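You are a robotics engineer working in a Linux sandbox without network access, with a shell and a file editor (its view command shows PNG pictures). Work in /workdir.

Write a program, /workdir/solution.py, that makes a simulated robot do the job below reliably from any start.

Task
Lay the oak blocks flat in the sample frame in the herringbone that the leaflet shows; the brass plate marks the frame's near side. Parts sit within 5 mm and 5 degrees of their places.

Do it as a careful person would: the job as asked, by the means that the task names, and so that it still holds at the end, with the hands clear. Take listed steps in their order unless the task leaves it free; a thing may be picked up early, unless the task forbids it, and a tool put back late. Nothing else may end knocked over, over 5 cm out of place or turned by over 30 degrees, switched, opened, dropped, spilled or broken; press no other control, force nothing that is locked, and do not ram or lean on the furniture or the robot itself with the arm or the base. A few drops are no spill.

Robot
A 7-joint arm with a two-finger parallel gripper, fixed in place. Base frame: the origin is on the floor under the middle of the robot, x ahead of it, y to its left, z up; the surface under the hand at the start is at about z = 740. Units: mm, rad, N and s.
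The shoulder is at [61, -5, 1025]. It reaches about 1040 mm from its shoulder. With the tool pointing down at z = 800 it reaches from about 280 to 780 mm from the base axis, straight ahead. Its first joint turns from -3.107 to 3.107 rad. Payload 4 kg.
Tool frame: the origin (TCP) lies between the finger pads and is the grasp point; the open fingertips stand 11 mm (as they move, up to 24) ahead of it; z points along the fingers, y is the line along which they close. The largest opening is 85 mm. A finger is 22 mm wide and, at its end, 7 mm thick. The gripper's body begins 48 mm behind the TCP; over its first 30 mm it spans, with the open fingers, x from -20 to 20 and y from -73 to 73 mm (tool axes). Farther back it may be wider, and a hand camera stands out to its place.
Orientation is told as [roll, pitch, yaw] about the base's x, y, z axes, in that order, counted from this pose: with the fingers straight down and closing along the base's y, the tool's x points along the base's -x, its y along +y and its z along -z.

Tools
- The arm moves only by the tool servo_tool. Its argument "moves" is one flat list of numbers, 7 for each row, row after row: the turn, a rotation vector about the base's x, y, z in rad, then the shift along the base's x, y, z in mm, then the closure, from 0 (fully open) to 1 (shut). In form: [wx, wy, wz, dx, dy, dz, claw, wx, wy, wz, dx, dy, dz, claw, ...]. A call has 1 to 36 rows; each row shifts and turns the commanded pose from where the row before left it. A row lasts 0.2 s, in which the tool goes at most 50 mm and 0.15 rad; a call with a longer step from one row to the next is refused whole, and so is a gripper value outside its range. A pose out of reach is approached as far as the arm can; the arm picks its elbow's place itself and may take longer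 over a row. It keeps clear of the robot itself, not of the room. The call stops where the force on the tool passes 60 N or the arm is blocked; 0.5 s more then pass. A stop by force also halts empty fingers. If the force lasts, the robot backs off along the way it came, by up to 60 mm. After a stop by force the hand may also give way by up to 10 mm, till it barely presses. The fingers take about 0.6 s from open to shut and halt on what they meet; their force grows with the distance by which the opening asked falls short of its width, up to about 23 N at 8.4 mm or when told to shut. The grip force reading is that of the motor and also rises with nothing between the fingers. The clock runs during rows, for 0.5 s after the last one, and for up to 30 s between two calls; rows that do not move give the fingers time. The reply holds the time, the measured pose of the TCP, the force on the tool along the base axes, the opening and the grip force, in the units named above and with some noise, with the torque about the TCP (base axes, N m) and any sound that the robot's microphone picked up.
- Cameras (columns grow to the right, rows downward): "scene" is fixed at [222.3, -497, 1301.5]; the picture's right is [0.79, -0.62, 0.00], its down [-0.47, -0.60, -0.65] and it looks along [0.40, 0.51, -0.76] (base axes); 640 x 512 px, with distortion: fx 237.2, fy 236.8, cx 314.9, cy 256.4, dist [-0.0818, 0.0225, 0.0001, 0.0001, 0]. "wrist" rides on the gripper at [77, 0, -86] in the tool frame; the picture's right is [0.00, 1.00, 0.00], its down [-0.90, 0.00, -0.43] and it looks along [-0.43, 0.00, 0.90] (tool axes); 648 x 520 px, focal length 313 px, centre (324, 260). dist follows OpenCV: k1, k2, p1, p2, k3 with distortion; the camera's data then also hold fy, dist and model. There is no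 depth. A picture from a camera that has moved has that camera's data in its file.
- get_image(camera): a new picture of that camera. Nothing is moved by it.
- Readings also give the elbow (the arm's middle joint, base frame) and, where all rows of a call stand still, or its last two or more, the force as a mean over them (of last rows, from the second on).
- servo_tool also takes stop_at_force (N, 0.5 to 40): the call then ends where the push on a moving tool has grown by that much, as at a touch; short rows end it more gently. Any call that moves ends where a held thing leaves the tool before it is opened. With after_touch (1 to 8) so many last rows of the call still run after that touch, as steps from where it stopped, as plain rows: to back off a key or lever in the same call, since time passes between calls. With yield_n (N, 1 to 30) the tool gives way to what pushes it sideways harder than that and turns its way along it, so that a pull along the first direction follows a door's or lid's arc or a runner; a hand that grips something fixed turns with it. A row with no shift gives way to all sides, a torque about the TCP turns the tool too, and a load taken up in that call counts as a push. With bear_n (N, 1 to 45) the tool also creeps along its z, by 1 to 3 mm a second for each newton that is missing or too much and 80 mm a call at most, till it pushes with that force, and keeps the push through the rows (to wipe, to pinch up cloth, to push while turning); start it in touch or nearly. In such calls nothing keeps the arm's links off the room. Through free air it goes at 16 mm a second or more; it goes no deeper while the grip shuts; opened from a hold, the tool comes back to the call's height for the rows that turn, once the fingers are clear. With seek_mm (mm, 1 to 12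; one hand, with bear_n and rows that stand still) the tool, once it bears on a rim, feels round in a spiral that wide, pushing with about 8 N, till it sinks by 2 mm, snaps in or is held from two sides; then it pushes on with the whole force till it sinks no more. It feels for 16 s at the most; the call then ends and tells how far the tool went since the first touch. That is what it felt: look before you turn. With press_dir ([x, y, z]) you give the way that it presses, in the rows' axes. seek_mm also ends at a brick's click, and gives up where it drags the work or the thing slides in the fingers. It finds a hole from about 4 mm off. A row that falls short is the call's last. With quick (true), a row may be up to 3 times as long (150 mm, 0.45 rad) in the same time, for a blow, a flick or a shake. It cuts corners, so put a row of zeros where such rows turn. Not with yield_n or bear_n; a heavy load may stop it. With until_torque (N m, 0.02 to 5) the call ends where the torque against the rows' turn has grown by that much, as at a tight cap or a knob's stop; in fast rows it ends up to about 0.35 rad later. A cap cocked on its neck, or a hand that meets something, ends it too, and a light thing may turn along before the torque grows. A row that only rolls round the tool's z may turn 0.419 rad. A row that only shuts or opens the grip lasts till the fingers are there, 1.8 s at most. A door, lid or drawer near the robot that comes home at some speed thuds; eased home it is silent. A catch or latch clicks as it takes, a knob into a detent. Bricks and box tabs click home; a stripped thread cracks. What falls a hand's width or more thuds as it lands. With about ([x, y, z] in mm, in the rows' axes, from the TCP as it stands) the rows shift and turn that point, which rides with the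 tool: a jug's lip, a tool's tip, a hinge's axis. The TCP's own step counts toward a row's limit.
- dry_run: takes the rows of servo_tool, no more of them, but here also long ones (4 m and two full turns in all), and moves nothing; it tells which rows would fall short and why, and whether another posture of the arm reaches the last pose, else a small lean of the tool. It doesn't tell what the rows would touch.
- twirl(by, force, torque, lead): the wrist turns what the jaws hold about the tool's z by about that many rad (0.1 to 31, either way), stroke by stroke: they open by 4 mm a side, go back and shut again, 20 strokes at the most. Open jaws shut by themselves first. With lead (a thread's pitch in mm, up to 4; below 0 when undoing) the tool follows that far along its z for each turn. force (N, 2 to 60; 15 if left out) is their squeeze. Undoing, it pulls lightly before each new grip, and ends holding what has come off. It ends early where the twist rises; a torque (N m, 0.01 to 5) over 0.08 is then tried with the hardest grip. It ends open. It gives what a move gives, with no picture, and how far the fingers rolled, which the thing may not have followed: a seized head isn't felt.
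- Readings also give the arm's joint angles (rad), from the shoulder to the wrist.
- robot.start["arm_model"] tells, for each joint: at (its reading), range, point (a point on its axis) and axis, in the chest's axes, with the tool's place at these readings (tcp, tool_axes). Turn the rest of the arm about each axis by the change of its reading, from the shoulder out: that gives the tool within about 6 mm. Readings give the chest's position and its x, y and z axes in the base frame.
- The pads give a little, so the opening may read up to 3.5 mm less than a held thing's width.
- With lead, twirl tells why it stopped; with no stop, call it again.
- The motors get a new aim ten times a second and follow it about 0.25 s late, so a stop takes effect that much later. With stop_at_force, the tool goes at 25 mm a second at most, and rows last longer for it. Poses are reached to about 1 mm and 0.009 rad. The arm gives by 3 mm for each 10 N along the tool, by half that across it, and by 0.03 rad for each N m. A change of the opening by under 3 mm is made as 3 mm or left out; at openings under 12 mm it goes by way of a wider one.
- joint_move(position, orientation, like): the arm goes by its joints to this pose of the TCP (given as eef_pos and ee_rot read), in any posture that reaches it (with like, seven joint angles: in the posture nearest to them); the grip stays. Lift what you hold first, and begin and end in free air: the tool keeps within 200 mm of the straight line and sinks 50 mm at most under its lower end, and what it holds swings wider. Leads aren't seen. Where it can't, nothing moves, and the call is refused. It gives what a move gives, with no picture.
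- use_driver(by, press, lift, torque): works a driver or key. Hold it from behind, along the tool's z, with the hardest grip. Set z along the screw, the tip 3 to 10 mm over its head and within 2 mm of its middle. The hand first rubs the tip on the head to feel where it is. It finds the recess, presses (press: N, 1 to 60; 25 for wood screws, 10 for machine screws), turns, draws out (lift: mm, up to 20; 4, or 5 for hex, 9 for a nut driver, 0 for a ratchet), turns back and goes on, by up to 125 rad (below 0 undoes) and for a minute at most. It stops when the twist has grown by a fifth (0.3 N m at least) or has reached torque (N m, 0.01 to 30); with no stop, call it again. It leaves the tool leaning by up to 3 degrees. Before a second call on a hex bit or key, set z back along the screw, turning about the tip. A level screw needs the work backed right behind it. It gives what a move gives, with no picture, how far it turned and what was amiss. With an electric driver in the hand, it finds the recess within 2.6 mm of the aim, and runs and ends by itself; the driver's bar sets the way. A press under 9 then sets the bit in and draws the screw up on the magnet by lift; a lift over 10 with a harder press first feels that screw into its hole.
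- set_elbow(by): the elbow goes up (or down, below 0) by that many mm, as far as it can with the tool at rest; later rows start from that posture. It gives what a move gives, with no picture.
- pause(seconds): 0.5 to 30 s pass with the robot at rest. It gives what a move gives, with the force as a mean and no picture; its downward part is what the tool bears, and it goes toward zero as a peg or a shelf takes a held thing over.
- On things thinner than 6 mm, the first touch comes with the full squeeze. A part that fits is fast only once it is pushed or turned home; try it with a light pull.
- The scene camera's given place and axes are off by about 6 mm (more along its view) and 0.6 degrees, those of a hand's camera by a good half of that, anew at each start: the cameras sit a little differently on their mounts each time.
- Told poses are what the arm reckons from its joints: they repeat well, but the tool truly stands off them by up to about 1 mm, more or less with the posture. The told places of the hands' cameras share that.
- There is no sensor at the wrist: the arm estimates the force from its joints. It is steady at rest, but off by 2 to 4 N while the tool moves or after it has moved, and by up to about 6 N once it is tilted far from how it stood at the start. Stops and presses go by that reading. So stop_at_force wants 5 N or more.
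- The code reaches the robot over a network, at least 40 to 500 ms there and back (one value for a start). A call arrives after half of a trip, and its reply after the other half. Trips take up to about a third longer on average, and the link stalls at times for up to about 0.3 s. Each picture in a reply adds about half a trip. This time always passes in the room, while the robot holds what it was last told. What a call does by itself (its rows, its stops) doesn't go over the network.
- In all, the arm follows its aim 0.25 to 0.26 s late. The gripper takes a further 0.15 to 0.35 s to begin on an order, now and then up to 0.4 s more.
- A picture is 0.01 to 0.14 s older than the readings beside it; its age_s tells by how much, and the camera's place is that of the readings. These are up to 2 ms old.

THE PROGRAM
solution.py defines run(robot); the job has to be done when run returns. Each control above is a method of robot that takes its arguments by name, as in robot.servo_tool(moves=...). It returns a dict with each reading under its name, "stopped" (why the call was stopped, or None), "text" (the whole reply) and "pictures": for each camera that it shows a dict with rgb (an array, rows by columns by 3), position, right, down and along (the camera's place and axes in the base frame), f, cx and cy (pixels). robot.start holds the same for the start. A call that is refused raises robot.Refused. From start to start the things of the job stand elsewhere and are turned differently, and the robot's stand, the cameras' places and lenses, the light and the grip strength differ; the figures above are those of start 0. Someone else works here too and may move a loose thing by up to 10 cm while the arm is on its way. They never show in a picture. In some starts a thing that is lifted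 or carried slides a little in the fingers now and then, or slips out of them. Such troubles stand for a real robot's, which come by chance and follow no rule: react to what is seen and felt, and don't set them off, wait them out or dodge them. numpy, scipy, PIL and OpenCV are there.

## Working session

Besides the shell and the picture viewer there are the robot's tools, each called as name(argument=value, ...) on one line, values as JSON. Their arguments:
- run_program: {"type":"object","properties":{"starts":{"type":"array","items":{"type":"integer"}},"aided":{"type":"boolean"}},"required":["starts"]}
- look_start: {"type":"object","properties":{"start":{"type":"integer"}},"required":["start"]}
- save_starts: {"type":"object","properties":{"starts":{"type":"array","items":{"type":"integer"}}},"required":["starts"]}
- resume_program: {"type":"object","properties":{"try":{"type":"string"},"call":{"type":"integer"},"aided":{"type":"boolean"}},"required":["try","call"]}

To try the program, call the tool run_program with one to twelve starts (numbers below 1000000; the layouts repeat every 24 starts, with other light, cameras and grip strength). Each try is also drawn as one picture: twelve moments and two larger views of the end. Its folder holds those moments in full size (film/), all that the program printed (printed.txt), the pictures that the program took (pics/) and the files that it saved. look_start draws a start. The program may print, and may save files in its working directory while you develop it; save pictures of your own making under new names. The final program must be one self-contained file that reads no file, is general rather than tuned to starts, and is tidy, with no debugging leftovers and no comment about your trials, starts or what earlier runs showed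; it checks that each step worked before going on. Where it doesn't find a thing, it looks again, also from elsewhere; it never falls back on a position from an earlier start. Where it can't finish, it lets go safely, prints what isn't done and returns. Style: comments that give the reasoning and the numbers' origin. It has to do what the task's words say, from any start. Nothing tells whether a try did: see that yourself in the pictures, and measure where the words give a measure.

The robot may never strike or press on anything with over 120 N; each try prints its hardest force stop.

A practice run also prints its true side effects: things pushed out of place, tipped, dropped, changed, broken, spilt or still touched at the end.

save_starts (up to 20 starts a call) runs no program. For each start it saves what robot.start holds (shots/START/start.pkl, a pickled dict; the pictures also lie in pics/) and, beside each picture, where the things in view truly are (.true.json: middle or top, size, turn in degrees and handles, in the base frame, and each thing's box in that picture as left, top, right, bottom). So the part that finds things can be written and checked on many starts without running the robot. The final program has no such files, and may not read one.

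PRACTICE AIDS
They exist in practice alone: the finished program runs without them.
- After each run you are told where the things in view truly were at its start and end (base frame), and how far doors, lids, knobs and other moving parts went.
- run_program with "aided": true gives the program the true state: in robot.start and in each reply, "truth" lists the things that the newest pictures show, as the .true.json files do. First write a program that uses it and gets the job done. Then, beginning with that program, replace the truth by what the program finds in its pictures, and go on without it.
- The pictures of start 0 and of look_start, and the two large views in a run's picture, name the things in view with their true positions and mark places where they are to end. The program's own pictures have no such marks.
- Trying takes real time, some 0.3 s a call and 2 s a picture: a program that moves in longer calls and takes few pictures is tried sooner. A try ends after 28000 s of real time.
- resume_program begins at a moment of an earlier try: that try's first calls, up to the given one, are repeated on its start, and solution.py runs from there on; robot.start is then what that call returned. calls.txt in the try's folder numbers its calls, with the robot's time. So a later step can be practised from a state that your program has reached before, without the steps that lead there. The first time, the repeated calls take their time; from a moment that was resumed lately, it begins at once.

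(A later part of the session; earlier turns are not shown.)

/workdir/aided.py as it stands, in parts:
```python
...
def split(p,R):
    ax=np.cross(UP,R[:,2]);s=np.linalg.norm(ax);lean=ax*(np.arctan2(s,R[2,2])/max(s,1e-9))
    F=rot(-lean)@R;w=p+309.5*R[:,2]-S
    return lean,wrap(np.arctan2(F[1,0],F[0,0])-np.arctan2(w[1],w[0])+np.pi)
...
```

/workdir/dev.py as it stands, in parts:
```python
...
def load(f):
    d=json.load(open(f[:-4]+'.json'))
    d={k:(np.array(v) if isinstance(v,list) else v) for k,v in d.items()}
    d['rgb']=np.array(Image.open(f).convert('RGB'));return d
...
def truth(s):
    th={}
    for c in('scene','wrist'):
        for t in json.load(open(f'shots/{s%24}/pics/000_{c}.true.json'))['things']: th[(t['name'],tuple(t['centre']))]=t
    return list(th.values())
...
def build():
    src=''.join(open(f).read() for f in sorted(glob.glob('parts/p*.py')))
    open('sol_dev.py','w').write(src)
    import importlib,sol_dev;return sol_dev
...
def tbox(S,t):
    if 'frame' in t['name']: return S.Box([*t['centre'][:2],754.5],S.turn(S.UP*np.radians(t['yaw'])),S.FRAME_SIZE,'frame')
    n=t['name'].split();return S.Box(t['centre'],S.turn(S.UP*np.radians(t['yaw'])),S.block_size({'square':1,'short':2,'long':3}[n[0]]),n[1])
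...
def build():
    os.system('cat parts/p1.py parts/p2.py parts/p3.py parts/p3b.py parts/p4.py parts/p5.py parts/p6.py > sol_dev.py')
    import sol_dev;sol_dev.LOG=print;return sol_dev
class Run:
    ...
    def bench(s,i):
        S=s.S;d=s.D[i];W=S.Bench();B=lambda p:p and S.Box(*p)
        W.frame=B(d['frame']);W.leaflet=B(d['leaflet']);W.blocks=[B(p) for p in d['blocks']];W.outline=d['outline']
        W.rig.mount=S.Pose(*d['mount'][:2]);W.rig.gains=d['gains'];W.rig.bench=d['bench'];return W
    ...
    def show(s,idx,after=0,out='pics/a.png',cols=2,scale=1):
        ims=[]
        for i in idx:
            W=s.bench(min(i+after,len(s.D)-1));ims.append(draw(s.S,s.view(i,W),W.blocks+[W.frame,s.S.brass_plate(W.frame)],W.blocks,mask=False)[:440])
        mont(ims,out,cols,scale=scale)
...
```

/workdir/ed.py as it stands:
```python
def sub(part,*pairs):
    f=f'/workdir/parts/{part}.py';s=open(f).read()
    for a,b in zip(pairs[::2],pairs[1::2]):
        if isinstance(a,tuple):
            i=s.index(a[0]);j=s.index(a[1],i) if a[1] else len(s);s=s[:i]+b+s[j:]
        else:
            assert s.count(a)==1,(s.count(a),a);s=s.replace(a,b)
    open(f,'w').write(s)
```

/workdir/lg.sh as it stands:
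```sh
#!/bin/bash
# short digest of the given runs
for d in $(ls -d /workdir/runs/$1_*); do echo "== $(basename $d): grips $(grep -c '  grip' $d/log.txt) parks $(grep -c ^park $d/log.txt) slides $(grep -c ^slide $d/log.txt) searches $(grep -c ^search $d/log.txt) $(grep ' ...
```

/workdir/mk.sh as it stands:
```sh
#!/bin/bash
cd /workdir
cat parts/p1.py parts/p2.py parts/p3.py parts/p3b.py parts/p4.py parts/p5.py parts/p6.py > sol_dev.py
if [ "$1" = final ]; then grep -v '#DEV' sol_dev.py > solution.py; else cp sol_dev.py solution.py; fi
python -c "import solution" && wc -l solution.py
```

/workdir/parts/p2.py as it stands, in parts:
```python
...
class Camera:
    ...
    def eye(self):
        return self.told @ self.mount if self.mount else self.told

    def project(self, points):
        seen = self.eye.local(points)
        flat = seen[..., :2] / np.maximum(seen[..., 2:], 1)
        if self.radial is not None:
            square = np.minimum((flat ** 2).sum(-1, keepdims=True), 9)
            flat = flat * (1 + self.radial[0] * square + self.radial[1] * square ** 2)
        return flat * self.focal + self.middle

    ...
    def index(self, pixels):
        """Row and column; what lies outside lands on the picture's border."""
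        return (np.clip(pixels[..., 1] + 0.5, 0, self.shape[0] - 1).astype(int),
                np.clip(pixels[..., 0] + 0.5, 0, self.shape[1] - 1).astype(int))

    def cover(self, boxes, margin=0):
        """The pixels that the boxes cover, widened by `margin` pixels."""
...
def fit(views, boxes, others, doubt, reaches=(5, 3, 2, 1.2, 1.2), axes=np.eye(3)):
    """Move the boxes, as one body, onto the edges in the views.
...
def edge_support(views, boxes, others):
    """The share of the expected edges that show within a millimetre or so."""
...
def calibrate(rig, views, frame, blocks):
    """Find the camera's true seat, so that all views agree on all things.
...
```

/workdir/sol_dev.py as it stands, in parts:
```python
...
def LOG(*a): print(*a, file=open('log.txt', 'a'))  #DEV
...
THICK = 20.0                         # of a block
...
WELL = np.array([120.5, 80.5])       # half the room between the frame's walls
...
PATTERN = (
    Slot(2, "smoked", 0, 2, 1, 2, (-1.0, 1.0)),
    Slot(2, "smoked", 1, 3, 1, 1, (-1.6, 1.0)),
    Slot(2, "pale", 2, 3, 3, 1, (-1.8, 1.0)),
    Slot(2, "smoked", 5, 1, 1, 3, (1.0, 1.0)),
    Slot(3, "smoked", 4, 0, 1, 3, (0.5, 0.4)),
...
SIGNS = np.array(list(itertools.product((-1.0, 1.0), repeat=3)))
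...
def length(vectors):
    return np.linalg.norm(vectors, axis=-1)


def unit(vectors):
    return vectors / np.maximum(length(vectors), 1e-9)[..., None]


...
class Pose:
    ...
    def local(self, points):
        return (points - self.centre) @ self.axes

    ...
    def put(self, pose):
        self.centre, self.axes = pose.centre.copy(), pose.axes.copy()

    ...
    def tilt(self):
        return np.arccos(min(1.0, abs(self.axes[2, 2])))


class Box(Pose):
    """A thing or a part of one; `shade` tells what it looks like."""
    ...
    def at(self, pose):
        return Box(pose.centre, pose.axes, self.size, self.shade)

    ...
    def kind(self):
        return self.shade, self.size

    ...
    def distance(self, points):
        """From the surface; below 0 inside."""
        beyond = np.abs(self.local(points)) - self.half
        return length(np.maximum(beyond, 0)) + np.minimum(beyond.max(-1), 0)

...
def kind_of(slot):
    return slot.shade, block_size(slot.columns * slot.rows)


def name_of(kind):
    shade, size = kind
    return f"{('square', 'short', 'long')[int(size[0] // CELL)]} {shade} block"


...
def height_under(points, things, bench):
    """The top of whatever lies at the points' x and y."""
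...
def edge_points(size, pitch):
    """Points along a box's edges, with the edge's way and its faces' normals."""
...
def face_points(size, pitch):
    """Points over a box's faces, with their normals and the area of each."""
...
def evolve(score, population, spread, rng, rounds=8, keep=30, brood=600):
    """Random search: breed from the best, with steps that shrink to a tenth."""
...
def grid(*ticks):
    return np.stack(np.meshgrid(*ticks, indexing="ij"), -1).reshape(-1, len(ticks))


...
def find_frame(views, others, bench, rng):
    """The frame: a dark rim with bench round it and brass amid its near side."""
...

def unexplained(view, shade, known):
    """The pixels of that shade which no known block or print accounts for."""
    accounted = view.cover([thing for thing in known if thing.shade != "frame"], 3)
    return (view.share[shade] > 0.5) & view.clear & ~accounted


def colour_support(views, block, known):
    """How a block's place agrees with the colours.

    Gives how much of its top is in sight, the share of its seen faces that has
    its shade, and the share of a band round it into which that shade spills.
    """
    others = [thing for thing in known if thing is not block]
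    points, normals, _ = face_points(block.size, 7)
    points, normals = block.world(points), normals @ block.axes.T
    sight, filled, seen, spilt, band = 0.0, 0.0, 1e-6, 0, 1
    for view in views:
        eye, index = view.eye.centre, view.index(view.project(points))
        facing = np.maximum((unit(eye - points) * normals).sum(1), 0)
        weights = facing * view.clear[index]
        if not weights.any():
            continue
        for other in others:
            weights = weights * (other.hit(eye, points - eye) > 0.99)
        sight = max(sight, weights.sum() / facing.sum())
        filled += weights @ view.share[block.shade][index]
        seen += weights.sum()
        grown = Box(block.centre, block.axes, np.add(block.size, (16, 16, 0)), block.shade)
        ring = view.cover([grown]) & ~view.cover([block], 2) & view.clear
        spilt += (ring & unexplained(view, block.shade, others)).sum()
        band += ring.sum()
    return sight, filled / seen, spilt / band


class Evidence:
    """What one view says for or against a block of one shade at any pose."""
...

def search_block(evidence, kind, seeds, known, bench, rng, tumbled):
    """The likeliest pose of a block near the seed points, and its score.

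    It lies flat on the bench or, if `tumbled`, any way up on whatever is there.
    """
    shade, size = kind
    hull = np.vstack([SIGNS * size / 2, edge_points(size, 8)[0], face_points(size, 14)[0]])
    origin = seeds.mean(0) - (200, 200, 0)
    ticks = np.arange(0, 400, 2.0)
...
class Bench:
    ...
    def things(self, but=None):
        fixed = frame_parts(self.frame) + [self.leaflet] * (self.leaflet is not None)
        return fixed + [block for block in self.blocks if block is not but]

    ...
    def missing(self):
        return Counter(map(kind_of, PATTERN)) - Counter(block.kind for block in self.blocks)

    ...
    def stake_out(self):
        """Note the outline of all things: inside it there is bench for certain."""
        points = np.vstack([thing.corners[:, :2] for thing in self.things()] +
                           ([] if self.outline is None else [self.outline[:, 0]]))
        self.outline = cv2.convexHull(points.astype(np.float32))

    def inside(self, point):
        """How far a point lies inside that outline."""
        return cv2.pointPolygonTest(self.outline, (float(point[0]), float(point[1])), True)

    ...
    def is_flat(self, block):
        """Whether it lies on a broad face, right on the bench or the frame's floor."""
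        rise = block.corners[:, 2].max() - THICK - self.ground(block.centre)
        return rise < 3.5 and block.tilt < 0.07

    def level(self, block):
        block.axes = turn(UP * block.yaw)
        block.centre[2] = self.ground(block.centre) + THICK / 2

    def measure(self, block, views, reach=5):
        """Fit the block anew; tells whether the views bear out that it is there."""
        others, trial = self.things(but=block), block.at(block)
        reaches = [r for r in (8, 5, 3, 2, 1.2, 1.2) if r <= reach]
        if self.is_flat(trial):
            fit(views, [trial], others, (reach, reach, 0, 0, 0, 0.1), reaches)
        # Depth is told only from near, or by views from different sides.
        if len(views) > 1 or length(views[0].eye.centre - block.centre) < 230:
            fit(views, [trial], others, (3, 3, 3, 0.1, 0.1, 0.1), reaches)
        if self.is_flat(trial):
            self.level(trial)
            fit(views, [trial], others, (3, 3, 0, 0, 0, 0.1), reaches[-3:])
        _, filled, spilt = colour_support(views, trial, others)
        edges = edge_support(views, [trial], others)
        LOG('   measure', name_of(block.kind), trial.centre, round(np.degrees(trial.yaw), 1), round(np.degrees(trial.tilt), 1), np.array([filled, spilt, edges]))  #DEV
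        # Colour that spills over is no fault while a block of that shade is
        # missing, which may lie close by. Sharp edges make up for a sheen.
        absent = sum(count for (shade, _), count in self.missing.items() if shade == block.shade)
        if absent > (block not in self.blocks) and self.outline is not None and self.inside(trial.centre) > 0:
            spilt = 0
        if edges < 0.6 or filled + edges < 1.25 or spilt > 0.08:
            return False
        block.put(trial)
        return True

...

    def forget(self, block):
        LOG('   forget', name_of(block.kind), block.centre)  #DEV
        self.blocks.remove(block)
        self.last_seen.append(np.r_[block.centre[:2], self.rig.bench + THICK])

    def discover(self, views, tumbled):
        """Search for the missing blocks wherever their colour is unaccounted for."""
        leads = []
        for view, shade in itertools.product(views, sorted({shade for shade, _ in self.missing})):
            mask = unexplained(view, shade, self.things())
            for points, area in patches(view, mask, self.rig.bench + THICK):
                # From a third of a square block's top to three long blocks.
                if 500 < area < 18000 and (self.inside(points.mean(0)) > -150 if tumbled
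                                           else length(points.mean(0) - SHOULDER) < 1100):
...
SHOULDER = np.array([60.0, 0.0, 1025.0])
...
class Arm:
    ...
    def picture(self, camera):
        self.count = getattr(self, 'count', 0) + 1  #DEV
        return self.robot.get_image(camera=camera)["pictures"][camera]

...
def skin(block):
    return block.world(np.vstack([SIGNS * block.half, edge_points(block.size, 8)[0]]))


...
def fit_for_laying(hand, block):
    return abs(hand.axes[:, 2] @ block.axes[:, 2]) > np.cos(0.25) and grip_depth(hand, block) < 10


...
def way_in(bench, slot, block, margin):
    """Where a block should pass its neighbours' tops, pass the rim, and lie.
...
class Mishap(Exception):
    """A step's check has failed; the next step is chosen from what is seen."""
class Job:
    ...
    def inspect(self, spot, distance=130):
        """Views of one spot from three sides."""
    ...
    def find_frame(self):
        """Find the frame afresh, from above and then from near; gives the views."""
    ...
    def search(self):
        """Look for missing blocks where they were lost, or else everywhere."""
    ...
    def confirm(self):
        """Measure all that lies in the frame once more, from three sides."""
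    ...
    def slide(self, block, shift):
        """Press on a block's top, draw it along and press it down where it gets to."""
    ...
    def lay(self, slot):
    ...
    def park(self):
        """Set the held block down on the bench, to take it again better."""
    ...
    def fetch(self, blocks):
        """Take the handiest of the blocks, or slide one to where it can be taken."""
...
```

```bash
cd /workdir && for r in 014_start1 014_start16 014_start23 014_start5; do echo == $r; grep -v '  mv' runs/$r/log.txt | awk '/^search|^confirm/{p=1} /^take/{if(p){print; getline; print; getline; print}; p=0} p' | grep -v 'seat\|frame \[\| held\| grip\|no room\|^slide' | cut -c1-130 | head -48; done
```

```text
== 014_start1
search Counter({('smoked', (39.0, 39.0, 20.0)): 1}) [array([459.75,  32.24, 759.88])]
      look 18 cpu 14
      look 19 cpu 15
      look 20 cpu 15
  lead smoked [460.82  31.   759.88] 3 [6310.2]
   measure square smoked block [460.83  33.42 769.84] -39.2 7.8 [0.98 0.   0.76]
take square smoked block [460.83  33.42 769.84] cost 4 tilt 0.14
      look 21 cpu 17
   measure square smoked block [460.67  34.2  767.88] -38.5 0.0 [1.   0.   0.99]
search Counter({('pale', (119.0, 39.0, 20.0)): 1}) [array([578.64,  39.14, 759.88])]
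      look 31 cpu 19
      look 32 cpu 20
      look 33 cpu 20
  lead pale [612.99  68.82 759.88] 3 [12533.56]
   measure long pale block [608.6   69.91 759.79] 154.7 89.3 [0.98 0.   1.  ]
take long pale block [572.76 324.38 749.88] cost 0 tilt 0.0
      look 34 cpu 23
   measure long pale block [571.63 323.62 749.88] -153.1 0.0 [0.99 0.   1.  ]
search Counter({('pale', (119.0, 39.0, 20.0)): 1}) [array([600.03,  78.97, 759.88])]
      look 58 cpu 28
      look 59 cpu 29
      look 60 cpu 29
  lead pale [608.31  80.74 759.88] 3 [19868.75]
   measure long pale block [602.47  82.89 749.88] -25.3 0.0 [0.99 0.   0.98]
take long pale block [602.47  82.89 749.88] cost 3 tilt 0.0
      look 61 cpu 32
   measure long pale block [602.23  82.88 749.88] -25.3 0.0 [0.98 0.   1.  ]
search Counter({('pale', (119.0, 39.0, 20.0)): 1}) [array([409.94, -27.94, 759.88])]
      look 63 cpu 33
      look 64 cpu 33
      look 65 cpu 33
   measure long pale block [468.02 -22.47 767.88] -38.4 0.0 [0.99 0.22 0.79]
  lead pale [401.78 -26.12 759.88] 3 [15872.05]
   measure long pale block [411.84 -28.46 776.23] -38.4 32.1 [1.   0.   0.93]
take long pale block [411.84 -28.46 776.23] cost 0 tilt 0.56
      look 66 cpu 36
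   measure long pale block [411.49 -27.89 775.3 ] -38.3 33.1 [0.99 0.   0.99]
confirm
      look 82 cpu 40
      look 83 cpu 40
      look 84 cpu 40
   measure short smoked block [417.29  43.87 767.88] 51.5 0.0 [0.94 0.   0.97]
   measure square smoked block [460.07  34.98 767.88] 50.8 0.0 [0.96 0.   0.93]
   measure long pale block [522.59 -15.35 767.88] 141.2 0.0 [1.   0.   0.96]
   measure long smoked block [562.06 -98.28 767.88] 51.1 0.0 [0.97 0.05 0.93]
   measure long smoked block [ 504.2  -104.12  767.88] 50.9 0.0 [1.   0.   0.92]
   measure long pale block [467.66 -22.32 767.88] -38.7 0.0 [1.   0.   0.94]
   measure short smoked block [462.15 -95.16 767.88] 51.8 0.0 [0.99 0.   0.92]
== 014_start16
search Counter({('smoked', (39.0, 39.0, 20.0)): 1}) [array([593.76, 103.1 , 760.24])]
      look 15 cpu 14
      look 16 cpu 14
      look 17 cpu 14
  lead smoked [542.42  76.31 760.24] 3 [7676.76]
   measure square smoked block [545.41  75.48 768.24] 75.2 0.0 [0.98 0.   0.93]
take square smoked block [545.41  75.48 768.24] cost 2 tilt 0.0
      look 18 cpu 16
   measure square smoked block [545.1   74.98 768.24] 74.8 0.0 [0.94 0.   0.99]
search Counter({('smoked', (119.0, 39.0, 20.0)): 1}) [array([ 489.19, -135.93,  760.24])]
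      look 27 cpu 19
      look 28 cpu 19
      look 29 cpu 19
  lead smoked [ 400.18 -114.49  760.24] 3 [17448.77]
   measure long smoked block [ 402.58 -113.56  750.24] 168.0 0.0 [0.94 0.   0.93]
take long smoked block [ 402.58 -113.56  750.24] cost 1 tilt 0.0
      look 30 cpu 22
   measure long smoked block [ 402.47 -113.59  750.24] 168.0 0.0 [0.98 0.   0.98]
search Counter({('pale', (119.0, 39.0, 20.0)): 1}) [array([ 632.09, -317.21,  760.24])]
      look 48 cpu 27
      look 49 cpu 27
      look 50 cpu 28
  lead pale [ 645.27 -358.43  760.24] 3 [20220.31]
   measure long pale block [ 639.54 -353.77  750.24] -45.1 0.0 [0.99 0.   0.98]
take long pale block [ 639.54 -353.77  750.24] cost 15 tilt 0.0
      look 51 cpu 31
   measure long pale block [ 639.34 -353.62  750.24] -44.9 0.0 [0.99 0.   0.96]
confirm
      look 67 cpu 34
      look 68 cpu 35
      look 69 cpu 35
   measure short smoked block [604.   159.68 768.24] 1.6 0.0 [0.95 0.   0.96]
   measure square smoked block [625.09 120.16 768.24] -178.5 0.0 [1.   0.   0.98]
   measure long pale block [626.97  41.31 768.24] -88.6 0.0 [0.99 0.   0.99]
   measure long smoked block [589.07 -42.21 768.24] -178.5 0.0 [0.97 0.01 0.97]
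   measure long smoked block [547.4   -1.04 768.24] -177.9 0.0 [1.  0.  0.9]
   measure long pale block [586.03  79.04 768.24] -88.5 0.0 [0.99 0.   0.91]
   measure short smoked block [526.35  36.51 768.24] 1.8 0.0 [0.99 0.   0.91]
   measure long pale block [545.01 117.78 768.24] -88.4 0.0 [0.99 0.   0.99]
   measure square smoked block [506.06  76.15 768.24] 1.5 0.0 [0.98 0.   0.83]
   measure short pale block [504.24 136.55 768.24] -88.2 0.0 [1.   0.   0.96]
   measure square pale block [508.63 -42.52 768.24] 91.4 0.0 [0.97 0.   0.95]
  end [-0.83  0.79 -0.  ]
  end [-0.8  0.9 -0. ]
  end [-1.93  0.82 -0.  ]
  end [ 0.63  0.87 -0.  ]
  end [-1.56  0.23 -0.  ]
  end [-0.66  0.83 -0.  ]
== 014_start23
search Counter({('smoked', (39.0, 39.0, 20.0)): 1}) [array([761.14, 165.49, 760.46])]
      look 29 cpu 20
      look 30 cpu 20
      look 31 cpu 20
search Counter({('smoked', (39.0, 39.0, 20.0)): 1}) []
      look 32 cpu 21
      look 33 cpu 21
      look 34 cpu 21
      look 35 cpu 21
      look 36 cpu 21
      look 37 cpu 21
      look 38 cpu 22
      look 39 cpu 22
      look 40 cpu 22
  lead smoked [339.67 207.86 760.46] 3 [2363.08]
   measure square smoked block [346.17 157.62 761.53] 172.4 76.7 [0.61 0.59 0.4 ]
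  lead smoked [336.78 153.05 760.46] 3 [3136.29]
   measure square smoked block [346.08 157.71 761.51] 171.2 76.6 [0.77 0.63 0.46]
  lead smoked [337.32 126.01 760.46] 3 [2768.74]
   measure square smoked block [345.91 137.86 761.35] 173.4 77.5 [0.67 0.69 0.41]
  lead smoked [335.96 103.86 760.46] 3 [2774.11]
   measure square smoked block [345.91 137.85 761.36] 89.3 77.5 [0.66 0.69 0.41]
  lead smoked [ 514.74 -361.43  760.46] 3 [6142.34]
   measure square smoked block [ 515.71 -366.87  750.46] -95.1 0.0 [0.75 0.   1.  ]
take long pale block [ 782.42 -229.13  750.46] cost 27 tilt 0.15
      look 41 cpu 31
   measure long pale block [ 781.83 -228.29  750.46] -14.4 0.0 [1. 0. 1.]
confirm
      look 69 cpu 37
      look 70 cpu 37
      look 71 cpu 38
   measure short smoked block [ 681.47 -129.63  768.46] 179.8 0.0 [1.   0.   0.84]
   measure square smoked block [660.21 -89.47 768.46] -0.2 0.0 [0.99 0.   0.97]
   measure long pale block [660.46 -10.78 768.46] 89.7 0.0 [0.98 0.   0.92]
   measure long smoked block [700.19  71.52 768.46] 179.7 0.0 [0.98 0.   0.91]
   measure long smoked block [741.51  31.06 768.46] -179.4 0.0 [1.  0.  0.9]
   measure long pale block [699.94 -49.05 768.46] 89.6 0.0 [0.99 0.   0.83]
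   measure short smoked block [760.27  -9.08 768.46] -179.4 0.0 [0.99 0.   0.83]
   measure long pale block [739.9  -88.87 768.46] -88.9 0.0 [1.  0.  0.9]
   measure square smoked block [779.28 -48.29 768.35] -178.7 4.6 [1.   0.   0.79]
   measure short pale block [ 780.18 -109.27  768.46] 89.1 0.0 [0.98 0.   0.97]
   measure square pale block [781.11  70.34 768.46] 90.1 0.0 [0.97 0.   0.98]
  end [-0.54 -0.88 -0.  ]
  end [-0.45  0.55 -0.  ]
  end [-1.77  0.61 -0.  ]
  end [ 0.69  1.22 -0.  ]
  end [ 0.41 -0.26 -0.  ]
  end [ 0.12  0.98 -0.  ]
== 014_start5
search Counter({('smoked', (119.0, 39.0, 20.0)): 1}) [array([ 578.86, -106.47,  758.56])]
      look 26 cpu 19
      look 27 cpu 19
      look 28 cpu 19
  lead smoked [ 591.28 -123.27  758.56] 3 [18396.52]
   measure long smoked block [ 587.44 -119.33  748.56] -56.6 0.0 [0.96 0.   0.93]
take long smoked block [ 587.44 -119.33  748.56] cost 4 tilt 0.0
      look 29 cpu 22
   measure long smoked block [ 587.26 -119.3   748.56] -56.5 0.0 [0.94 0.   0.97]
```

```bash
cd /workdir && cat > t.py <<'EOF'
from ed import sub
sub('p3',
('def unexplained(','def colour_support'),
'''def unexplained(view, shade, known):
    """The pixels of that shade which no known block or print accounts for."""
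    accounted = view.cover([thing for thing in known if thing.shade in (shade, "paper")], 3)
    return (view.share[shade] > 0.5) & view.clear & ~accounted


def leads(views, shade, known, bench):
    """Patches of points over the bench where most views show that shade unexplained."""
    pitch = 4
    xs, ys = np.arange(-200, 1200, pitch), np.arange(-900, 900, pitch)
    points = grid(xs, ys, [bench + THICK])
    votes = np.zeros(len(points))
    for view in views:
        verdict = unexplained(view, shade, known) - 0.55 * view.clear
        votes += verdict[view.index(view.project(points))] / length(points - view.eye.centre) ** 2
    mask = cv2.morphologyEx((votes > 0).reshape(len(xs), -1).astype(np.uint8),
                            cv2.MORPH_OPEN, np.ones((3, 3), np.uint8))
    labels = cv2.connectedComponents(mask)[1].ravel()
    # From a quarter of a square block's top to three long blocks.
    return [points[labels == label] for label, count in enumerate(np.bincount(labels))
            if 400 < count * pitch ** 2 < 18000]


''',
('def search_block(',None),
'''def search_block(evidence, shade, seeds, known, bench, rng, tumbled):
    """The block, of whatever length, that best explains the views near the seeds.

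    It rests on whatever is there: flat or, if `tumbled`, any way up.
    """
    origin = seeds.mean(0) - (200, 200, 0)
    ticks = np.arange(0, 400, 2.0)
    ground = height_under(origin + grid(ticks, ticks, [0]), known, bench)
    # Shrunk by 2 mm, so that a pose that is nearly right still fits its hole.
    ground = cv2.erode(ground.reshape(len(ticks), -1), np.ones((3, 3), np.uint8))

    def poses(size, genes):
        axes = Rotation.from_euler("ZYX", genes[:, 2:]).as_matrix()
        hull = np.vstack([SIGNS * size / 2, edge_points(size, 8)[0], face_points(size, 14)[0]])
        points = hull @ axes.transpose(0, 2, 1)
        cells = (points[..., :2] + genes[:, None, :2] - origin[:2]) / 2 + 0.5
        cells = np.clip(cells, 0, len(ticks) - 1).astype(int)
        rest = (ground[cells[..., 0], cells[..., 1]] - points[..., 2]).max(1)
        return np.column_stack([genes[:, :2], rest]), axes

    def score(size, genes):
        parts = (poses(size, part) for part in np.array_split(genes, len(genes) // 500 + 1))
        return np.concatenate([sum(e.score(*part, size) for e in evidence) for part in parts])

    # Genes: x, y, yaw, pitch, roll. Each family starts from one way of lying:
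    # flat, aslant, on a long side, on an end.
    families = [(0, 0, 0, 0)]
    if tumbled:
        families += [(0, 0, 0.3, 0.1), (0, 0, 0.1, 0.5), (0, 0, 0.3, 0.5),
                     (0, np.pi / 2, 0.15, 0.2), (np.pi / 2, 0, 0.1, 0)]
    found = []
    for size, (*lie, pitch, roll) in itertools.product(map(block_size, (1, 2, 3)), families):
        count = 2500 if pitch else 1200
        genes = rng.normal(size=(count, 5)) * (8, 8, 10, pitch, roll) + (0, 0, 0, *lie)
        genes[:, :2] += seeds.mean(0)[:2]
        # A patch may be several blocks, or only a part of one.
        genes[::2, :2] = (seeds[rng.choice(len(seeds), count // 2), :2]
                          + rng.normal(size=(count // 2, 2)) * size[0] / 8)
        best, merit = evolve(functools.partial(score, size), genes, (6, 6, 0.2, pitch / 2, roll / 2),
                             rng, rounds=10, keep=count // 50, brood=count // 5)
        centres, axes = poses(size, best[None])
        found.append((merit, Box(centres[0], axes[0], size, shade)))
    LOG('  lead', shade, seeds.mean(0), len(seeds) * 16, len(evidence), np.array([f[0] for f in found]).reshape(3, -1).max(1).round())  #DEV
    return max(found, key=lambda pair: pair[0])[1]


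''')
sub('p3b',
'return rise < 3.5 and block.tilt < 0.07','return rise < 3.5 and block.tilt < 0.12',
('    def measure(self','    def forget'),
'''    def measure(self, block, views, reach=5, least=0.6, flat=False):
        """Fit the block anew; tells whether the views bear out that it is there.

        `least` is the share of its edges that has to show.
        """
        others, trial = self.things(but=block), block.at(block)
        reaches = [r for r in (8, 5, 3, 2, 1.2, 1.2) if r <= reach]
        if self.is_flat(trial):
            fit(views, [trial], others, (reach, reach, 0, 0, 0, 0.1), reaches)
        # Height and tilt are told only from near.
        if min(length(view.eye.centre - block.centre) for view in views) < 260 and not flat:
            fit(views, [trial], others, (3, 3, 3, 0.1, 0.1, 0.1), reaches)
        if self.is_flat(trial):
            self.level(trial)
            fit(views, [trial], others, (3, 3, 0, 0, 0, 0.1), reaches[-3:])
        _, filled, spilt = colour_support(views, trial, others)
        edges = edge_support(views, [trial], others)
        LOG('   measure', name_of(block.kind), trial.centre, round(np.degrees(trial.yaw), 1), round(np.degrees(trial.tilt), 1), np.array([filled, spilt, edges]), round(min(length(view.eye.centre - block.centre) for view in views)))  #DEV
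        # Colour that spills over is no fault while a block of that shade is
        # missing, which may lie close by. Sharp edges make up for a sheen.
        absent = sum(count for (shade, _), count in self.missing.items() if shade == block.shade)
        most = 0.35 if absent > (block not in self.blocks) else 0.08
        if edges < least or filled + edges < 1.45 or spilt > most:
            return False
        block.put(trial)
        return True

    def review(self, views, but=None):
        """Forget the blocks that should show in the views and do not."""
        for block in [block for block in self.blocks if block is not but]:
            sight, filled, spilt = colour_support(views, block, self.things())
            if sight > 0.7 and (filled < 0.6 or spilt > 0.15) and not self.measure(block, views, 8):
                self.forget(block)

''',
('    def discover(',None),
'''    def identify(self, views, shade, seeds, tumbled):
        """Note the block near the seed points, if there is one; tells whether."""
        seeing = [view for view in views if view.clear[view.index(view.project(seeds))].mean() > 0.8]
        seeing = sorted(seeing, key=lambda view: length(seeds.mean(0) - view.eye.centre))[:3]
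        if not seeing:
            return False
        evidence = [Evidence(view, shade, self.things()) for view in seeing]
        block = search_block(evidence, shade, seeds, self.things(), self.rig.bench, self.rng, tumbled)
        if self.measure(block, seeing, least=0.7, flat=not tumbled):
            self.blocks.append(block)
        return block in self.blocks

    def discover(self, views, tumbled):
        """Find the missing blocks by their colour; gives the spots that remain unclear."""
        unclear = []
        for shade in ("smoked", "pale"):
            while any(kind[0] == shade for kind in self.missing):
                fresh = [seeds for seeds in leads(views, shade, self.things(), self.rig.bench)
                         if all(length(seeds.mean(0) - spot) > 10 for spot in unclear)
                         and (not tumbled or self.inside(seeds.mean(0)) > -150)]
                if not fresh:
                    break
                seeds = min(fresh, key=lambda seeds: length(seeds.mean(0) - self.frame.centre))
                if not self.identify(views, shade, seeds, tumbled):
                    unclear.append(seeds.mean(0))
        if not self.missing:
            self.last_seen.clear()
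        return unclear


''')
EOF
python t.py && cat > t.py <<'EOF'
from dev import *
S=build()
import sys
for name in ['013_start0','013_start2','014_start1','014_start4','014_start5','014_start14','014_start16','014_start23']:
    R=Run(S,name+'/'.rstrip('/')) if False else Run(S,name)
    R.dir='runs/'+name;R.D=pickle.load(open(R.dir+'/data.pkl','rb'));R.F=sorted(glob.glob(R.dir+'/pics/*_wrist.png'),key=lambda f:int(os.path.basename(f).split('_')[0]))[2:]
    W=R.bench(8);V=[R.view(i,W) for i in range(9)]
    S.calibrate(W.rig,V,W.frame,[])
    t=time.time();print('==',name);u=W.discover(V,False)
    T=[tbox(S,x) for x in truth(int(name.split('start')[1])) if 'block' in x['name']]
    print(round(time.time()-t),len(T),len(W.blocks),np.array([min([S.length((b.centre-x.centre)[:2]) for b in W.blocks if b.kind==x.kind]+[999]) for x in T]),len(u))
EOF
python t.py | cut -c1-120 > o.txt; grep -v 'lead\|measure' o.txt; grep measure o.txt | awk -F'[' '{print $3}' | sort | tr '\n' ';'
```

```text
== 013_start0
9 11 11 [1.04 0.64 1.61 1.13 0.86 0.89 1.26 0.88 1.41 1.21 0.9 ] 0
== 013_start2
11 11 11 [0.69 0.87 0.83 0.92 1.13 0.57 1.65 1.18 0.91 0.14 0.93] 0
== 014_start1
11 11 11 [0.2  0.92 0.66 0.71 0.17 0.51 1.23 1.35 0.79 1.11 0.13] 1
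== 014_start4
12 11 11 [1.05 0.65 0.63 0.72 0.5  0.17 0.75 0.12 0.14 0.26 0.7 ] 2
== 014_start5
10 11 11 [1.68 1.57 1.31 2.07 1.73 0.9  1.77 1.38 1.58 1.71 1.64] 0
== 014_start14
12 11 11 [0.53 0.83 0.46 0.14 0.51 0.07 0.57 0.47 0.34 0.44 0.49] 4
== 014_start16
11 11 11 [1.17 0.97 0.62 0.81 0.78 1.15 0.14 0.69 0.94 0.99 0.95] 0
== 014_start23
11 11 11 [0.77 0.18 1.23 1.16 0.41 0.67 0.75 1.21 1.28 0.62 0.8 ] 1
0.42 0.18 0.42] 511;0.45 0.18 0.4 ] 510;0.53 0.15 0.15] 635;0.54 0.39 0.42] 517;0.58 0.23 0.16] 452;0.62 0.23 0.24] 518;0.64 0.4  0.22] 528;0.65 0.45 0.37] 495;0.73 0.   1.  ] 585;0.74 0.   0.99] 471;0.75 0.   1.  ] 510;0.76 0.   0.99] 469;0.77 0.   0.98] 441;0.77 0.   1.  ] 471;0.78 0.   0.96] 583;0.78 0.   1.  ] 478;0.78 0.   1.  ] 522;0.8  0.   0.96] 320;0.81 0.   0.92] 281;0.82 0.   0.96] 564;0.82 0.   1.  ] 464;0.83 0.   0.98] 334;0.83 0.   0.99] 435;0.83 0.   0.99] 443;0.83 0.   1.  ] 461;0.83 0.   1.  ] 515;0.84 0.   0.92] 524;0.84 0.   0.92] 541;0.84 0.   0.96] 426;0.84 0.   0.98] 270;0.85 0.   0.92] 279;0.85 0.   0.93] 568;0.85 0.   0.94] 447;0.85 0.   0.96] 337;0.85 0.   0.96] 411;0.86 0.   0.86] 482;0.86 0.   0.95] 404;0.86 0.   1.  ] 534;0.87 0.   0.92] 470;0.87 0.   0.95] 505;0.87 0.   0.97] 468;0.87 0.   0.98] 492;0.87 0.   1.  ] 449;0.87 0.   1.  ] 524;0.88 0.   0.84] 314;0.88 0.   0.9 ] 481;0.88 0.   0.93] 483;0.88 0.   0.94] 493;0.88 0.   0.96] 427;0.88 0.   0.98] 441;0.88 0.   0.99] 456;0.88 0.   0.99] 580;0.88 0.   1.  ] 424;0.89 0.   0.95] 313;0.89 0.   0.96] 357;0.89 0.   0.97] 432;0.89 0.   1.  ] 418;0.89 0.   1.  ] 423;0.9  0.   0.86] 425;0.9  0.   0.93] 464;0.9  0.   0.95] 421;0.9  0.   0.99] 451;0.9  0.   0.99] 460;0.9  0.   0.99] 483;0.91 0.   0.88] 556;0.91 0.   0.93] 313;0.91 0.   0.96] 326;0.91 0.   0.96] 420;0.91 0.   0.97] 451;0.91 0.01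 0.9 ] 303;0.92 0.   0.96] 434;0.92 0.   0.96] 449;0.92 0.   0.96] 513;0.92 0.   0.97] 336;0.92 0.   1.  ] 404;0.93 0.   0.87] 474;0.93 0.   0.89] 435;0.93 0.   0.9 ] 312;0.93 0.   0.9 ] 481;0.93 0.   0.95] 470;0.93 0.   0.96] 428;0.93 0.   0.98] 438;0.94 0.   0.88] 435;0.94 0.   0.89] 421;0.94 0.   0.91] 446;0.94 0.   0.94] 469;0.94 0.   1.  ] 432;0.95 0.   0.94] 424;0.95 0.   0.95] 425;0.96 0.   0.89] 453;0.96 0.   0.9 ] 408;0.96 0.   0.93] 425;0.96 0.   0.95] 436;0.96 0.   0.97] 494;0.98 0.   0.77] 404;0.98 0.   0.87] 420;
```

```bash
cd /workdir && cat > t.py <<'EOF'
from ed import sub
sub('p3b',
'''        # Height and tilt are told only from near.
        if min(length(view.eye.centre - block.centre) for view in views) < 260 and not flat:
''','''        # Depth is told only from near, or by views from different sides.
        if not flat and (len(views) > 1 or length(views[0].eye.centre - block.centre) < 230):
''',
'''        `least` is the share of its edges that has to show.
''','''        `least` is the share of its edges that has to show; `flat` rules out a tilt.
''',
'''                         if all(length(seeds.mean(0) - spot) > 10 for spot in unclear)
                         and (not tumbled or self.inside(seeds.mean(0)) > -150)]
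''','''                         if all(length(seeds.mean(0) - spot) > 10 for spot in unclear)
                         and length(seeds.mean(0) - SHOULDER) < 1100
                         and (not tumbled or self.inside(seeds.mean(0)) > -120)]
''',
'''    def is_near(self, block, slot, distance, angle):
''','''    @property
    def unsettled(self):
        """Whether a missing block has yet to be looked for where it was lost."""
        return bool(self.missing and self.last_seen)

    def in_the_way(self, block):
        """Whether a loose block lies over the frame's well or on top of another."""
        return ((np.abs(self.frame.local(skin(block))[:, :2]) < WELL + 8).all(1).any()
                or any(block.centre[2] > other.centre[2] + 5 and other.distance(skin(block)).min() < 4
                       for other in self.blocks))

    def is_near(self, block, slot, distance, angle):
''')
sub('p5',
'''    """A hand pose, as upright as may be, that has the spot amid the picture."""
''','''    """A hand pose over the bench, as upright as may be, that shows the spot well."""
    spot = spot + unit(bench.frame.centre - spot) * max(0, 20 - bench.inside(spot))
''')
sub('p6',
('    def search(self)','    def confirm'),
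'''    def search(self):
        """Look from near where a block was lost; it may lie any way up."""
        bench = self.bench
        LOG('search', bench.missing, bench.last_seen)  #DEV
        spot = bench.last_seen.pop()
        views = self.inspect(spot)
        bench.review(views)
        bench.discover(views, tumbled=True)
        # On top of laid blocks of its own shade it shows by its edges alone.
        if bench.frame.distance(spot) < 0:
            for shade in sorted({shade for shade, _ in bench.missing}):
                bench.identify(views, shade, spot + grid(*[(-30, 0, 30)] * 2, [0]), tumbled=True)

    def take_stock(self):
        """Find the frame and all loose blocks afresh."""
        bench = self.bench
        LOG('stock', bench.missing)  #DEV
        views = self.find_frame()
        bench.blocks = list(bench.laid.values())
        bench.review(views)
        bench.last_seen += sorted(bench.discover(views, tumbled=False), key=bench.inside)[-4:]
        bench.stake_out()
        return views

''',
'''        bench, views = self.bench, self.find_frame()
        bench.discover(views, tumbled=False)
        bench.stake_out()
''','''        bench, views = self.bench, self.take_stock()
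''',
'''        calibrate(bench.rig, views, frame, [])
        return views
''','''        calibrate(bench.rig, views, frame, [])
        self.frame_lost = False
        return views
''',
'''        self.failed = []  ''','''        self.frame_lost = False
        self.failed = []  ''',
'''            self.find_frame()
            raise Mishap("the frame does''','''            self.frame_lost = True
            raise Mishap("the frame does''',
'height_under(block.centre, [block], 0.0)','height_under(block.centre, [block], self.bench.rig.bench)',
('    def step(self)','    def work'),
'''    def put_right(self, block):
        """Ease a block that has just missed its slot into it; else take it away."""
        bench = self.bench
        for slot in PATTERN:
            if (slot not in bench.laid and bench.is_near(block, slot, 12, 0.1)
                    and self.tries["ease", slot] < 2):
                self.tries["ease", slot] += 1
                goal = way_in(bench, slot, block, 1.0)[1]
                self.slide(block, (goal.centre - block.centre) * (1, 1, 0))
                return
        self.fetch([block])

    def step(self):
        """Do what is most needed now; tells whether all that can be done is done."""
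        bench, tries = self.bench, self.tries
        laid = bench.laid
        loose = [block for block in bench.blocks if block not in laid.values()]
        empty = [slot for slot in PATTERN if slot not in laid and tries[slot] <= PATIENCE
                 and any(block.kind == kind_of(slot) for block in loose)]
        strays = [block for block in loose if block is not self.held
                  and bench.in_the_way(block) and tries[block] <= PATIENCE]
        if self.held:
            if (empty and self.held.kind == kind_of(empty[0]) and tries["lay"] < 3
                    and fit_for_laying(self.arm.pose, self.held)
                    and not (strays or bench.unsettled or self.frame_lost)):
                self.lay(empty[0])
            else:
                self.park()
        elif bench.unsettled and not self.frame_lost:
            self.search()
        elif self.frame_lost or (bench.missing and tries["stock", len(laid)] < 2 and tries["survey"] < 8):
            tries["stock", len(laid)] += 1
            self.take_stock()
        elif strays:
            highest = max(strays, key=lambda block: block.centre[2])
            tries[highest] += 1
            self.put_right(highest)
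        elif empty:
            tries[empty[0]] += 1
            self.fetch([block for block in loose if block.kind == kind_of(empty[0])])
        else:
            return self.confirm()
        return False

''',
'''TOUCH = 7.0     # the arm's force estimate wanders by up to 4 N while it moves
''','''TOUCH = 7.0     # the arm's force estimate wanders by up to 4 N while it moves
PATIENCE = 12   # tries at one slot or block before the rest is done without it
''')
EOF
python t.py && ./mk.sh
```

```text
1769 solution.py
```

run_program(starts=[5,14,4])

```text
start 5: the program ran to its end; ended at 496 s after 245 calls; force stops 0; side effects: none; picture: runs/015_start5/film.png
truly, at the start (base frame, mm): sample frame middle [649.0, 118.0, 755.0], turned -80.0 degrees; short smoked oak block middle [388.0, -121.0, 750.0], turned -33.0 degrees; square smoked oak block middle [474.0, 82.0, 750.0], turned 90.0 degrees; long pale oak block middle [528.0, 499.0, 750.0], turned 58.0 degrees; long smoked oak block middle [548.0, 356.0, 750.0], turned 41.0 degrees; long pale oak block middle [692.0, -261.0, 750.0], turned -25.0 degrees; long smoked oak block middle [588.0, -120.0, 750.0], turned 123.0 degrees; long pale oak block middle [372.0, 129.0, 750.0], turned -126.0 degrees; short smoked oak block middle [671.0, 393.0, 750.0], turned -75.0 degrees; short pale oak block middle [774.0, -99.0, 750.0], turned -95.0 degrees; square smoked oak block middle [395.0, -238.0, 750.0], turned -61.0 degrees; square pale oak block middle [876.0, 330.0, 750.0], turned -32.0 degrees
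truly, at the end (base frame, mm): sample frame middle [649.0, 118.0, 755.0], turned -80.0 degrees; short smoked oak block middle [673.0, 224.0, 768.0], turned 10.0 degrees; square smoked oak block middle [699.0, 188.0, 768.0], turned -170.0 degrees; long pale oak block middle [621.0, 173.0, 768.0], turned 100.0 degrees; long smoked oak block middle [686.0, 22.0, 768.0], turned 10.0 degrees; long pale oak block middle [667.0, 141.0, 768.0], turned 100.0 degrees; long smoked oak block middle [641.0, 55.0, 768.0], turned -171.0 degrees; long pale oak block middle [712.0, 109.0, 768.0], turned -80.0 degrees; short smoked oak block middle [614.0, 91.0, 768.0], turned -171.0 degrees; short pale oak block middle [577.0, 187.0, 768.0], turned -80.0 degrees; square smoked oak block middle [587.0, 127.0, 768.0], turned 10.0 degrees; square pale oak block middle [606.0, 10.0, 768.0], turned -80.0 degrees; leaflet middle [930.0, 51.0, 873.0], turned -95.0 degrees
11 of 11 blocks lie in their places.

start 14: the program ran to its end; ended at 449 s after 252 calls; force stops 0; side effects: none; picture: runs/015_start14/film.png
truly, at the start (base frame, mm): sample frame middle [496.0, 150.0, 755.0], turned -87.0 degrees; short smoked oak block middle [449.0, -215.0, 750.0], turned -35.0 degrees; square smoked oak block middle [566.0, -266.0, 750.0], turned 19.0 degrees; long pale oak block middle [608.0, 373.0, 750.0], turned -119.0 degrees; long smoked oak block middle [385.0, 407.0, 750.0], turned 17.0 degrees; long pale oak block middle [553.0, -91.0, 750.0], turned 58.0 degrees; long smoked oak block middle [668.0, 22.0, 750.0], turned 112.0 degrees; long pale oak block middle [814.0, 428.0, 750.0], turned 108.0 degrees; short smoked oak block middle [585.0,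 532.0, 750.0], turned 49.0 degrees; short pale oak block middle [698.0, -199.0, 750.0], turned -92.0 degrees; square smoked oak block middle [643.0, 208.0, 750.0], turned -153.0 degrees; square pale oak block middle [682.0, 507.0, 750.0], turned -53.0 degrees; leaflet middle [868.0, 89.0, 873.0], turned -84.0 degrees
truly, at the end (base frame, mm): sample frame middle [496.0, 150.0, 755.0], turned -87.0 degrees; short smoked oak block middle [532.0, 253.0, 768.0], turned 3.0 degrees; square smoked oak block middle [438.0, 166.0, 768.0], turned 3.0 degrees; long pale oak block middle [558.0, 135.0, 768.0], turned -87.0 degrees; long smoked oak block middle [481.0, 89.0, 768.0], turned 3.0 degrees; long pale oak block middle [517.0, 171.0, 768.0], turned 93.0 degrees; long smoked oak block middle [523.0, 51.0, 768.0], turned -177.0 degrees; long pale oak block middle [475.0, 208.0, 768.0], turned 93.0 degrees; short smoked oak block middle [459.0, 127.0, 768.0], turned 3.0 degrees; short pale oak block middle [434.0, 226.0, 768.0], turned -87.0 degrees; square smoked oak block middle [554.0, 215.0, 768.0], turned -177.0 degrees; square pale oak block middle [442.0, 48.0, 768.0], turned -87.0 degrees; leaflet middle [868.0, 89.0, 873.0], turned -84.0 degrees
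11 of 11 blocks lie in their places.

start 4: the program ran to its end; ended at 404 s after 238 calls; force stops 0; side effects: none; picture: runs/015_start4/film.png
truly, at the start (base frame, mm): sample frame middle [675.0, 96.0, 755.0], turned -89.0 degrees; short smoked oak block middle [398.0, -206.0, 750.0], turned -19.0 degrees; square smoked oak block middle [632.0, -317.0, 750.0], turned 169.0 degrees; long pale oak block middle [452.0, 456.0, 750.0], turned -61.0 degrees; long smoked oak block middle [500.0, 204.0, 750.0], turned 74.0 degrees; long pale oak block middle [579.0, -186.0, 750.0], turned -30.0 degrees; long smoked oak block middle [558.0, -95.0, 750.0], turned -6.0 degrees; long pale oak block middle [698.0, 403.0, 750.0], turned 179.0 degrees; short smoked oak block middle [686.0, 301.0, 750.0], turned 59.0 degrees; short pale oak block middle [730.0, -171.0, 750.0], turned 109.0 degrees; square smoked oak block middle [822.0, -172.0, 750.0], turned 102.0 degrees; square pale oak block middle [823.0, 185.0, 750.0], turned -48.0 degrees
truly, at the end (base frame, mm): sample frame middle [675.0, 97.0, 755.0], turned -89.0 degrees; short smoked oak block middle [637.0, 75.0, 768.0], turned 1.0 degrees; square smoked oak block middle [735.0, 159.0, 768.0], turned -179.0 degrees; long pale oak block middle [696.0, 117.0, 768.0], turned -89.0 degrees; long smoked oak block middle [657.0, 36.0, 768.0], turned 1.0 degrees; long pale oak block middle [736.0, 79.0, 768.0], turned -89.0 degrees; long smoked oak block middle [698.0, -3.0, 768.0], turned 1.0 degrees; long pale oak block middle [655.0, 156.0, 768.0], turned 91.0 degrees; short smoked oak block middle [714.0, 198.0, 768.0], turned 1.0 degrees; short pale oak block middle [615.0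, 175.0, 768.0], turned 91.0 degrees; square smoked oak block middle [616.0, 115.0, 768.0], turned -179.0 degrees; square pale oak block middle [618.0, -4.0, 768.0], turned -89.0 degrees; leaflet middle [984.0, 58.0, 873.0], turned -94.0 degrees
11 of 11 blocks lie in their places.
```

```bash
cd /workdir && ./lg.sh 015; ls runs/015_start5; grep -A22 '^slide' runs/015_start5/log.txt | cut -c1-200 | head -50
```

```text
== 015_start14: grips 13 parks 1 slides 1 searches 1       look 67 cpu 46
 1 has slipped out of the fingers;
== 015_start4: grips 13 parks 2 slides 0 searches 0       look 63 cpu 33

== 015_start5: grips 11 parks 0 slides 2 searches 1       look 65 cpu 38
 1 does not show where it should be;
calls.txt
data.pkl
film
film.png
log.txt
pics
printed.txt
solution.py
slide short pale block [772.91 -97.85 748.53] [-19.36  22.91   0.  ]
      mv 352.7 14 [779.38 -98.99 797.8 ] err [ 0.73 -0.36 -0.05] [ 0.87 -1.56  2.78] F [0.1, 0.7, 0.6] w 0.0 q7 1.653 
      mv 356.4 21 [779.48 -98.79 782.4 ] err [ 0.83 -0.16 14.55] [ 1.   -0.57  4.78] F [-1.0, 0.5, 2.5] w 0.0 q7 1.655 stopped in row 15: the force on the tool chan
      mv 359.8 13 [760.18 -76.29 782.3 ] err [ 0.07 -0.41  1.9 ] [-0.39 -2.98 -2.  ] F [2.7, -0.7, 3.7] w 0.0 q7 1.656 
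      mv 361.1 3 [759.18 -74.99 795.6 ] err [-0.2   1.21 -1.68] [0.15 0.99 0.  ] F [0.7, -0.3, 0.1] w 0.0 q7 1.651 
      mv 362.4 2 [757.78 -75.79 821.2 ] err [-0.1  -0.95  0.64] [0.81 5.94 1.  ] F [0.1, 0.8, 0.6] w 69.9 q7 1.648 
      mv 364.5 6 [756.98 -95.11 878.21] err [-0.96 -0.66 -0.31] [ 0.73  1.77 -4.25] F [1.2, 0.2, 1.0] w 85.1 q7 1.969 
      look 49 cpu 32
      mv 370.1 21 [735.53 -72.61 878.08] err [ 1.87  0.18 -0.45] [0.63 1.27 5.26] F [-0.5, -0.1, 0.9] w 85.1 q7 0.162 
      look 50 cpu 33
      mv 375.8 21 [763.25 -57.11 878.18] err [ 1.24 -0.3  -0.34] [-4.69  3.44 -4.07] F [-1.0, -0.5, 0.8] w 85.1 q7 -1.808 
      look 51 cpu 33
   measure short pale block [752.32 -74.86 748.53] -95.3 0.0 [0.97 0.   0.96] 228
take short pale block [752.32 -74.86 748.53] cost 8 tilt 0.0
      mv 378.5 6 [751.88 -75.36 814.99] err [-0.44 -0.5   0.36] [5.39 2.19 0.32] F [0.3, 0.5, 1.4] w 63.9 q7 -1.346 
      look 52 cpu 33
   measure short pale block [752.31 -75.07 748.53] -95.1 0.0 [0.97 0.   1.  ] 176
      mv 380.3 3 [752.21 -75.77 796.31] err [-0.1  -0.7  -0.32] [ 5.34  1.73 -4.53] F [-0.1, 1.3, 0.3] w 55.2 q7 -1.339 
      mv 382.9 9 [752.01 -75.07 774.91] err [-0.31  0.01  0.28] [5.33 1.75 4.47] F [0.0, -1.3, 1.4] w 55.2 q7 -1.325 
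      mv 384.9 1 [752.51 -75.57 775.61] err [ 0.32 -0.49  0.87] [-3.95 -0.34  0.67] F [-0.6, 0.7, 1.0] w 39.1 q7 -1.328 
      look 53 cpu 33
   measure short pale block [751.63 -74.41 748.53] -95.0 0.0 [0.95 0.   1.  ] 142
   grip [  0.82   0.72 -26.91] 0.3 -0.1
--
slide square pale block [875.43 331.71 748.53] [-209.67   11.74    0.  ]
      mv 411.3 32 [869.91 327.77 797.83] err [ 0.57 -1.47  0.18] [ 3.99 -0.68  0.14] F [0.3, 2.7, 0.2] w 0.0 q7 1.548 
      mv 416.0 22 [870.21 329.47 780.53] err [ 0.87  0.23 12.88] [ 1.76 -0.51 -0.85] F [1.0, 2.2, 0.9] w 0.0 q7 1.541 stopped in row 20: the force on the tool chan
      mv 423.9 48 [696.6  338.97 780.63] err [36.06 -2.24  2.1 ] [  0.56   1.23 -11.02] F [3.2, 0.7, 4.2] w 0.0 q7 1.29 
      mv 427.1 48 [659.91 342.57 780.83] err [-0.63  1.36  2.3 ] [-3.32 -2.5  -0.02] F [1.0, 0.4, 4.9] w 0.0 q7 1.248 
      mv 428.5 3 [652.21 338.47 791.23] err [-0.4  -1.17 -2.37] [-2.8   4.19 -0.04] F [1.0, 1.8, -0.1] w 0.0 q7 1.246 
      mv 430.1 2 [639.71 334.47 812.73] err [-0.42  0.82  0.15] [ 0.93  0.31 -0.02] F [1.6, 1.1, 1.1] w 69.9 q7 1.241 
      mv 434.0 13 [681.45 330.02 878.82] err [ 0.73 -0.16  0.3 ] [ 2.31 -0.62 -1.2 ] F [0.0, 0.9, 0.6] w 85.1 q7 1.899 
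      look 56 cpu 35
      mv 439.6 21 [649.11 334.57 877.6 ] err [ 0.75  0.98 -0.93] [4.85 1.08 1.03] F [0.1, 0.8, 1.1] w 85.1 q7 0.04 
      look 57 cpu 35
      mv 445.3 21 [664.17 361.64 879.03] err [ 2.12 -1.47  0.51] [ 0.97  0.64 -0.66] F [0.7, 0.0, 0.1] w 85.1 q7 -1.85 
      look 58 cpu 35
   measure square pale block [661.39 341.67 748.53] 57.2 0.0 [0.96 0.   0.91] 227
take square pale block [661.39 341.67 748.53] cost 2 tilt 0.0
      mv 452.4 25 [660.98 339.58 815.02] err [-0.41 -2.09  0.4 ] [-0.33 -3.81 -3.47] F [-1.0, 0.5, 0.3] w 63.9 q7 0.503 
      look 59 cpu 36
   measure square pale block [661.22 341.26 748.53] 57.3 0.0 [0.97 0.   1.  ] 175
      mv 454.2 3 [660.24 340.79 795.93] err [-0.98 -0.48 -0.69] [-3.21 -3.13 -3.68] F [-0.8, 0.8, 2.4] w 55.2 q7 0.503 
      mv 456.7 9 [661.14 341.58 774.04] err [-0.08  0.32 -0.59] [-1.04  0.23  3.31] F [1.2, -0.2, 2.1] w 55.2 q7 0.51 
      mv 458.8 1 [661.64 342.08 775.34] err [0.45 0.69 0.95] [-0.63  0.14  1.99] F [0.1, 0.3, 4.1] w 39.1 q7 0.51 
      look 60 cpu 36
   measure square pale block [661.69 341.13 748.53] 147.6 0.0 [0.98 0.   1.  ] 142
```

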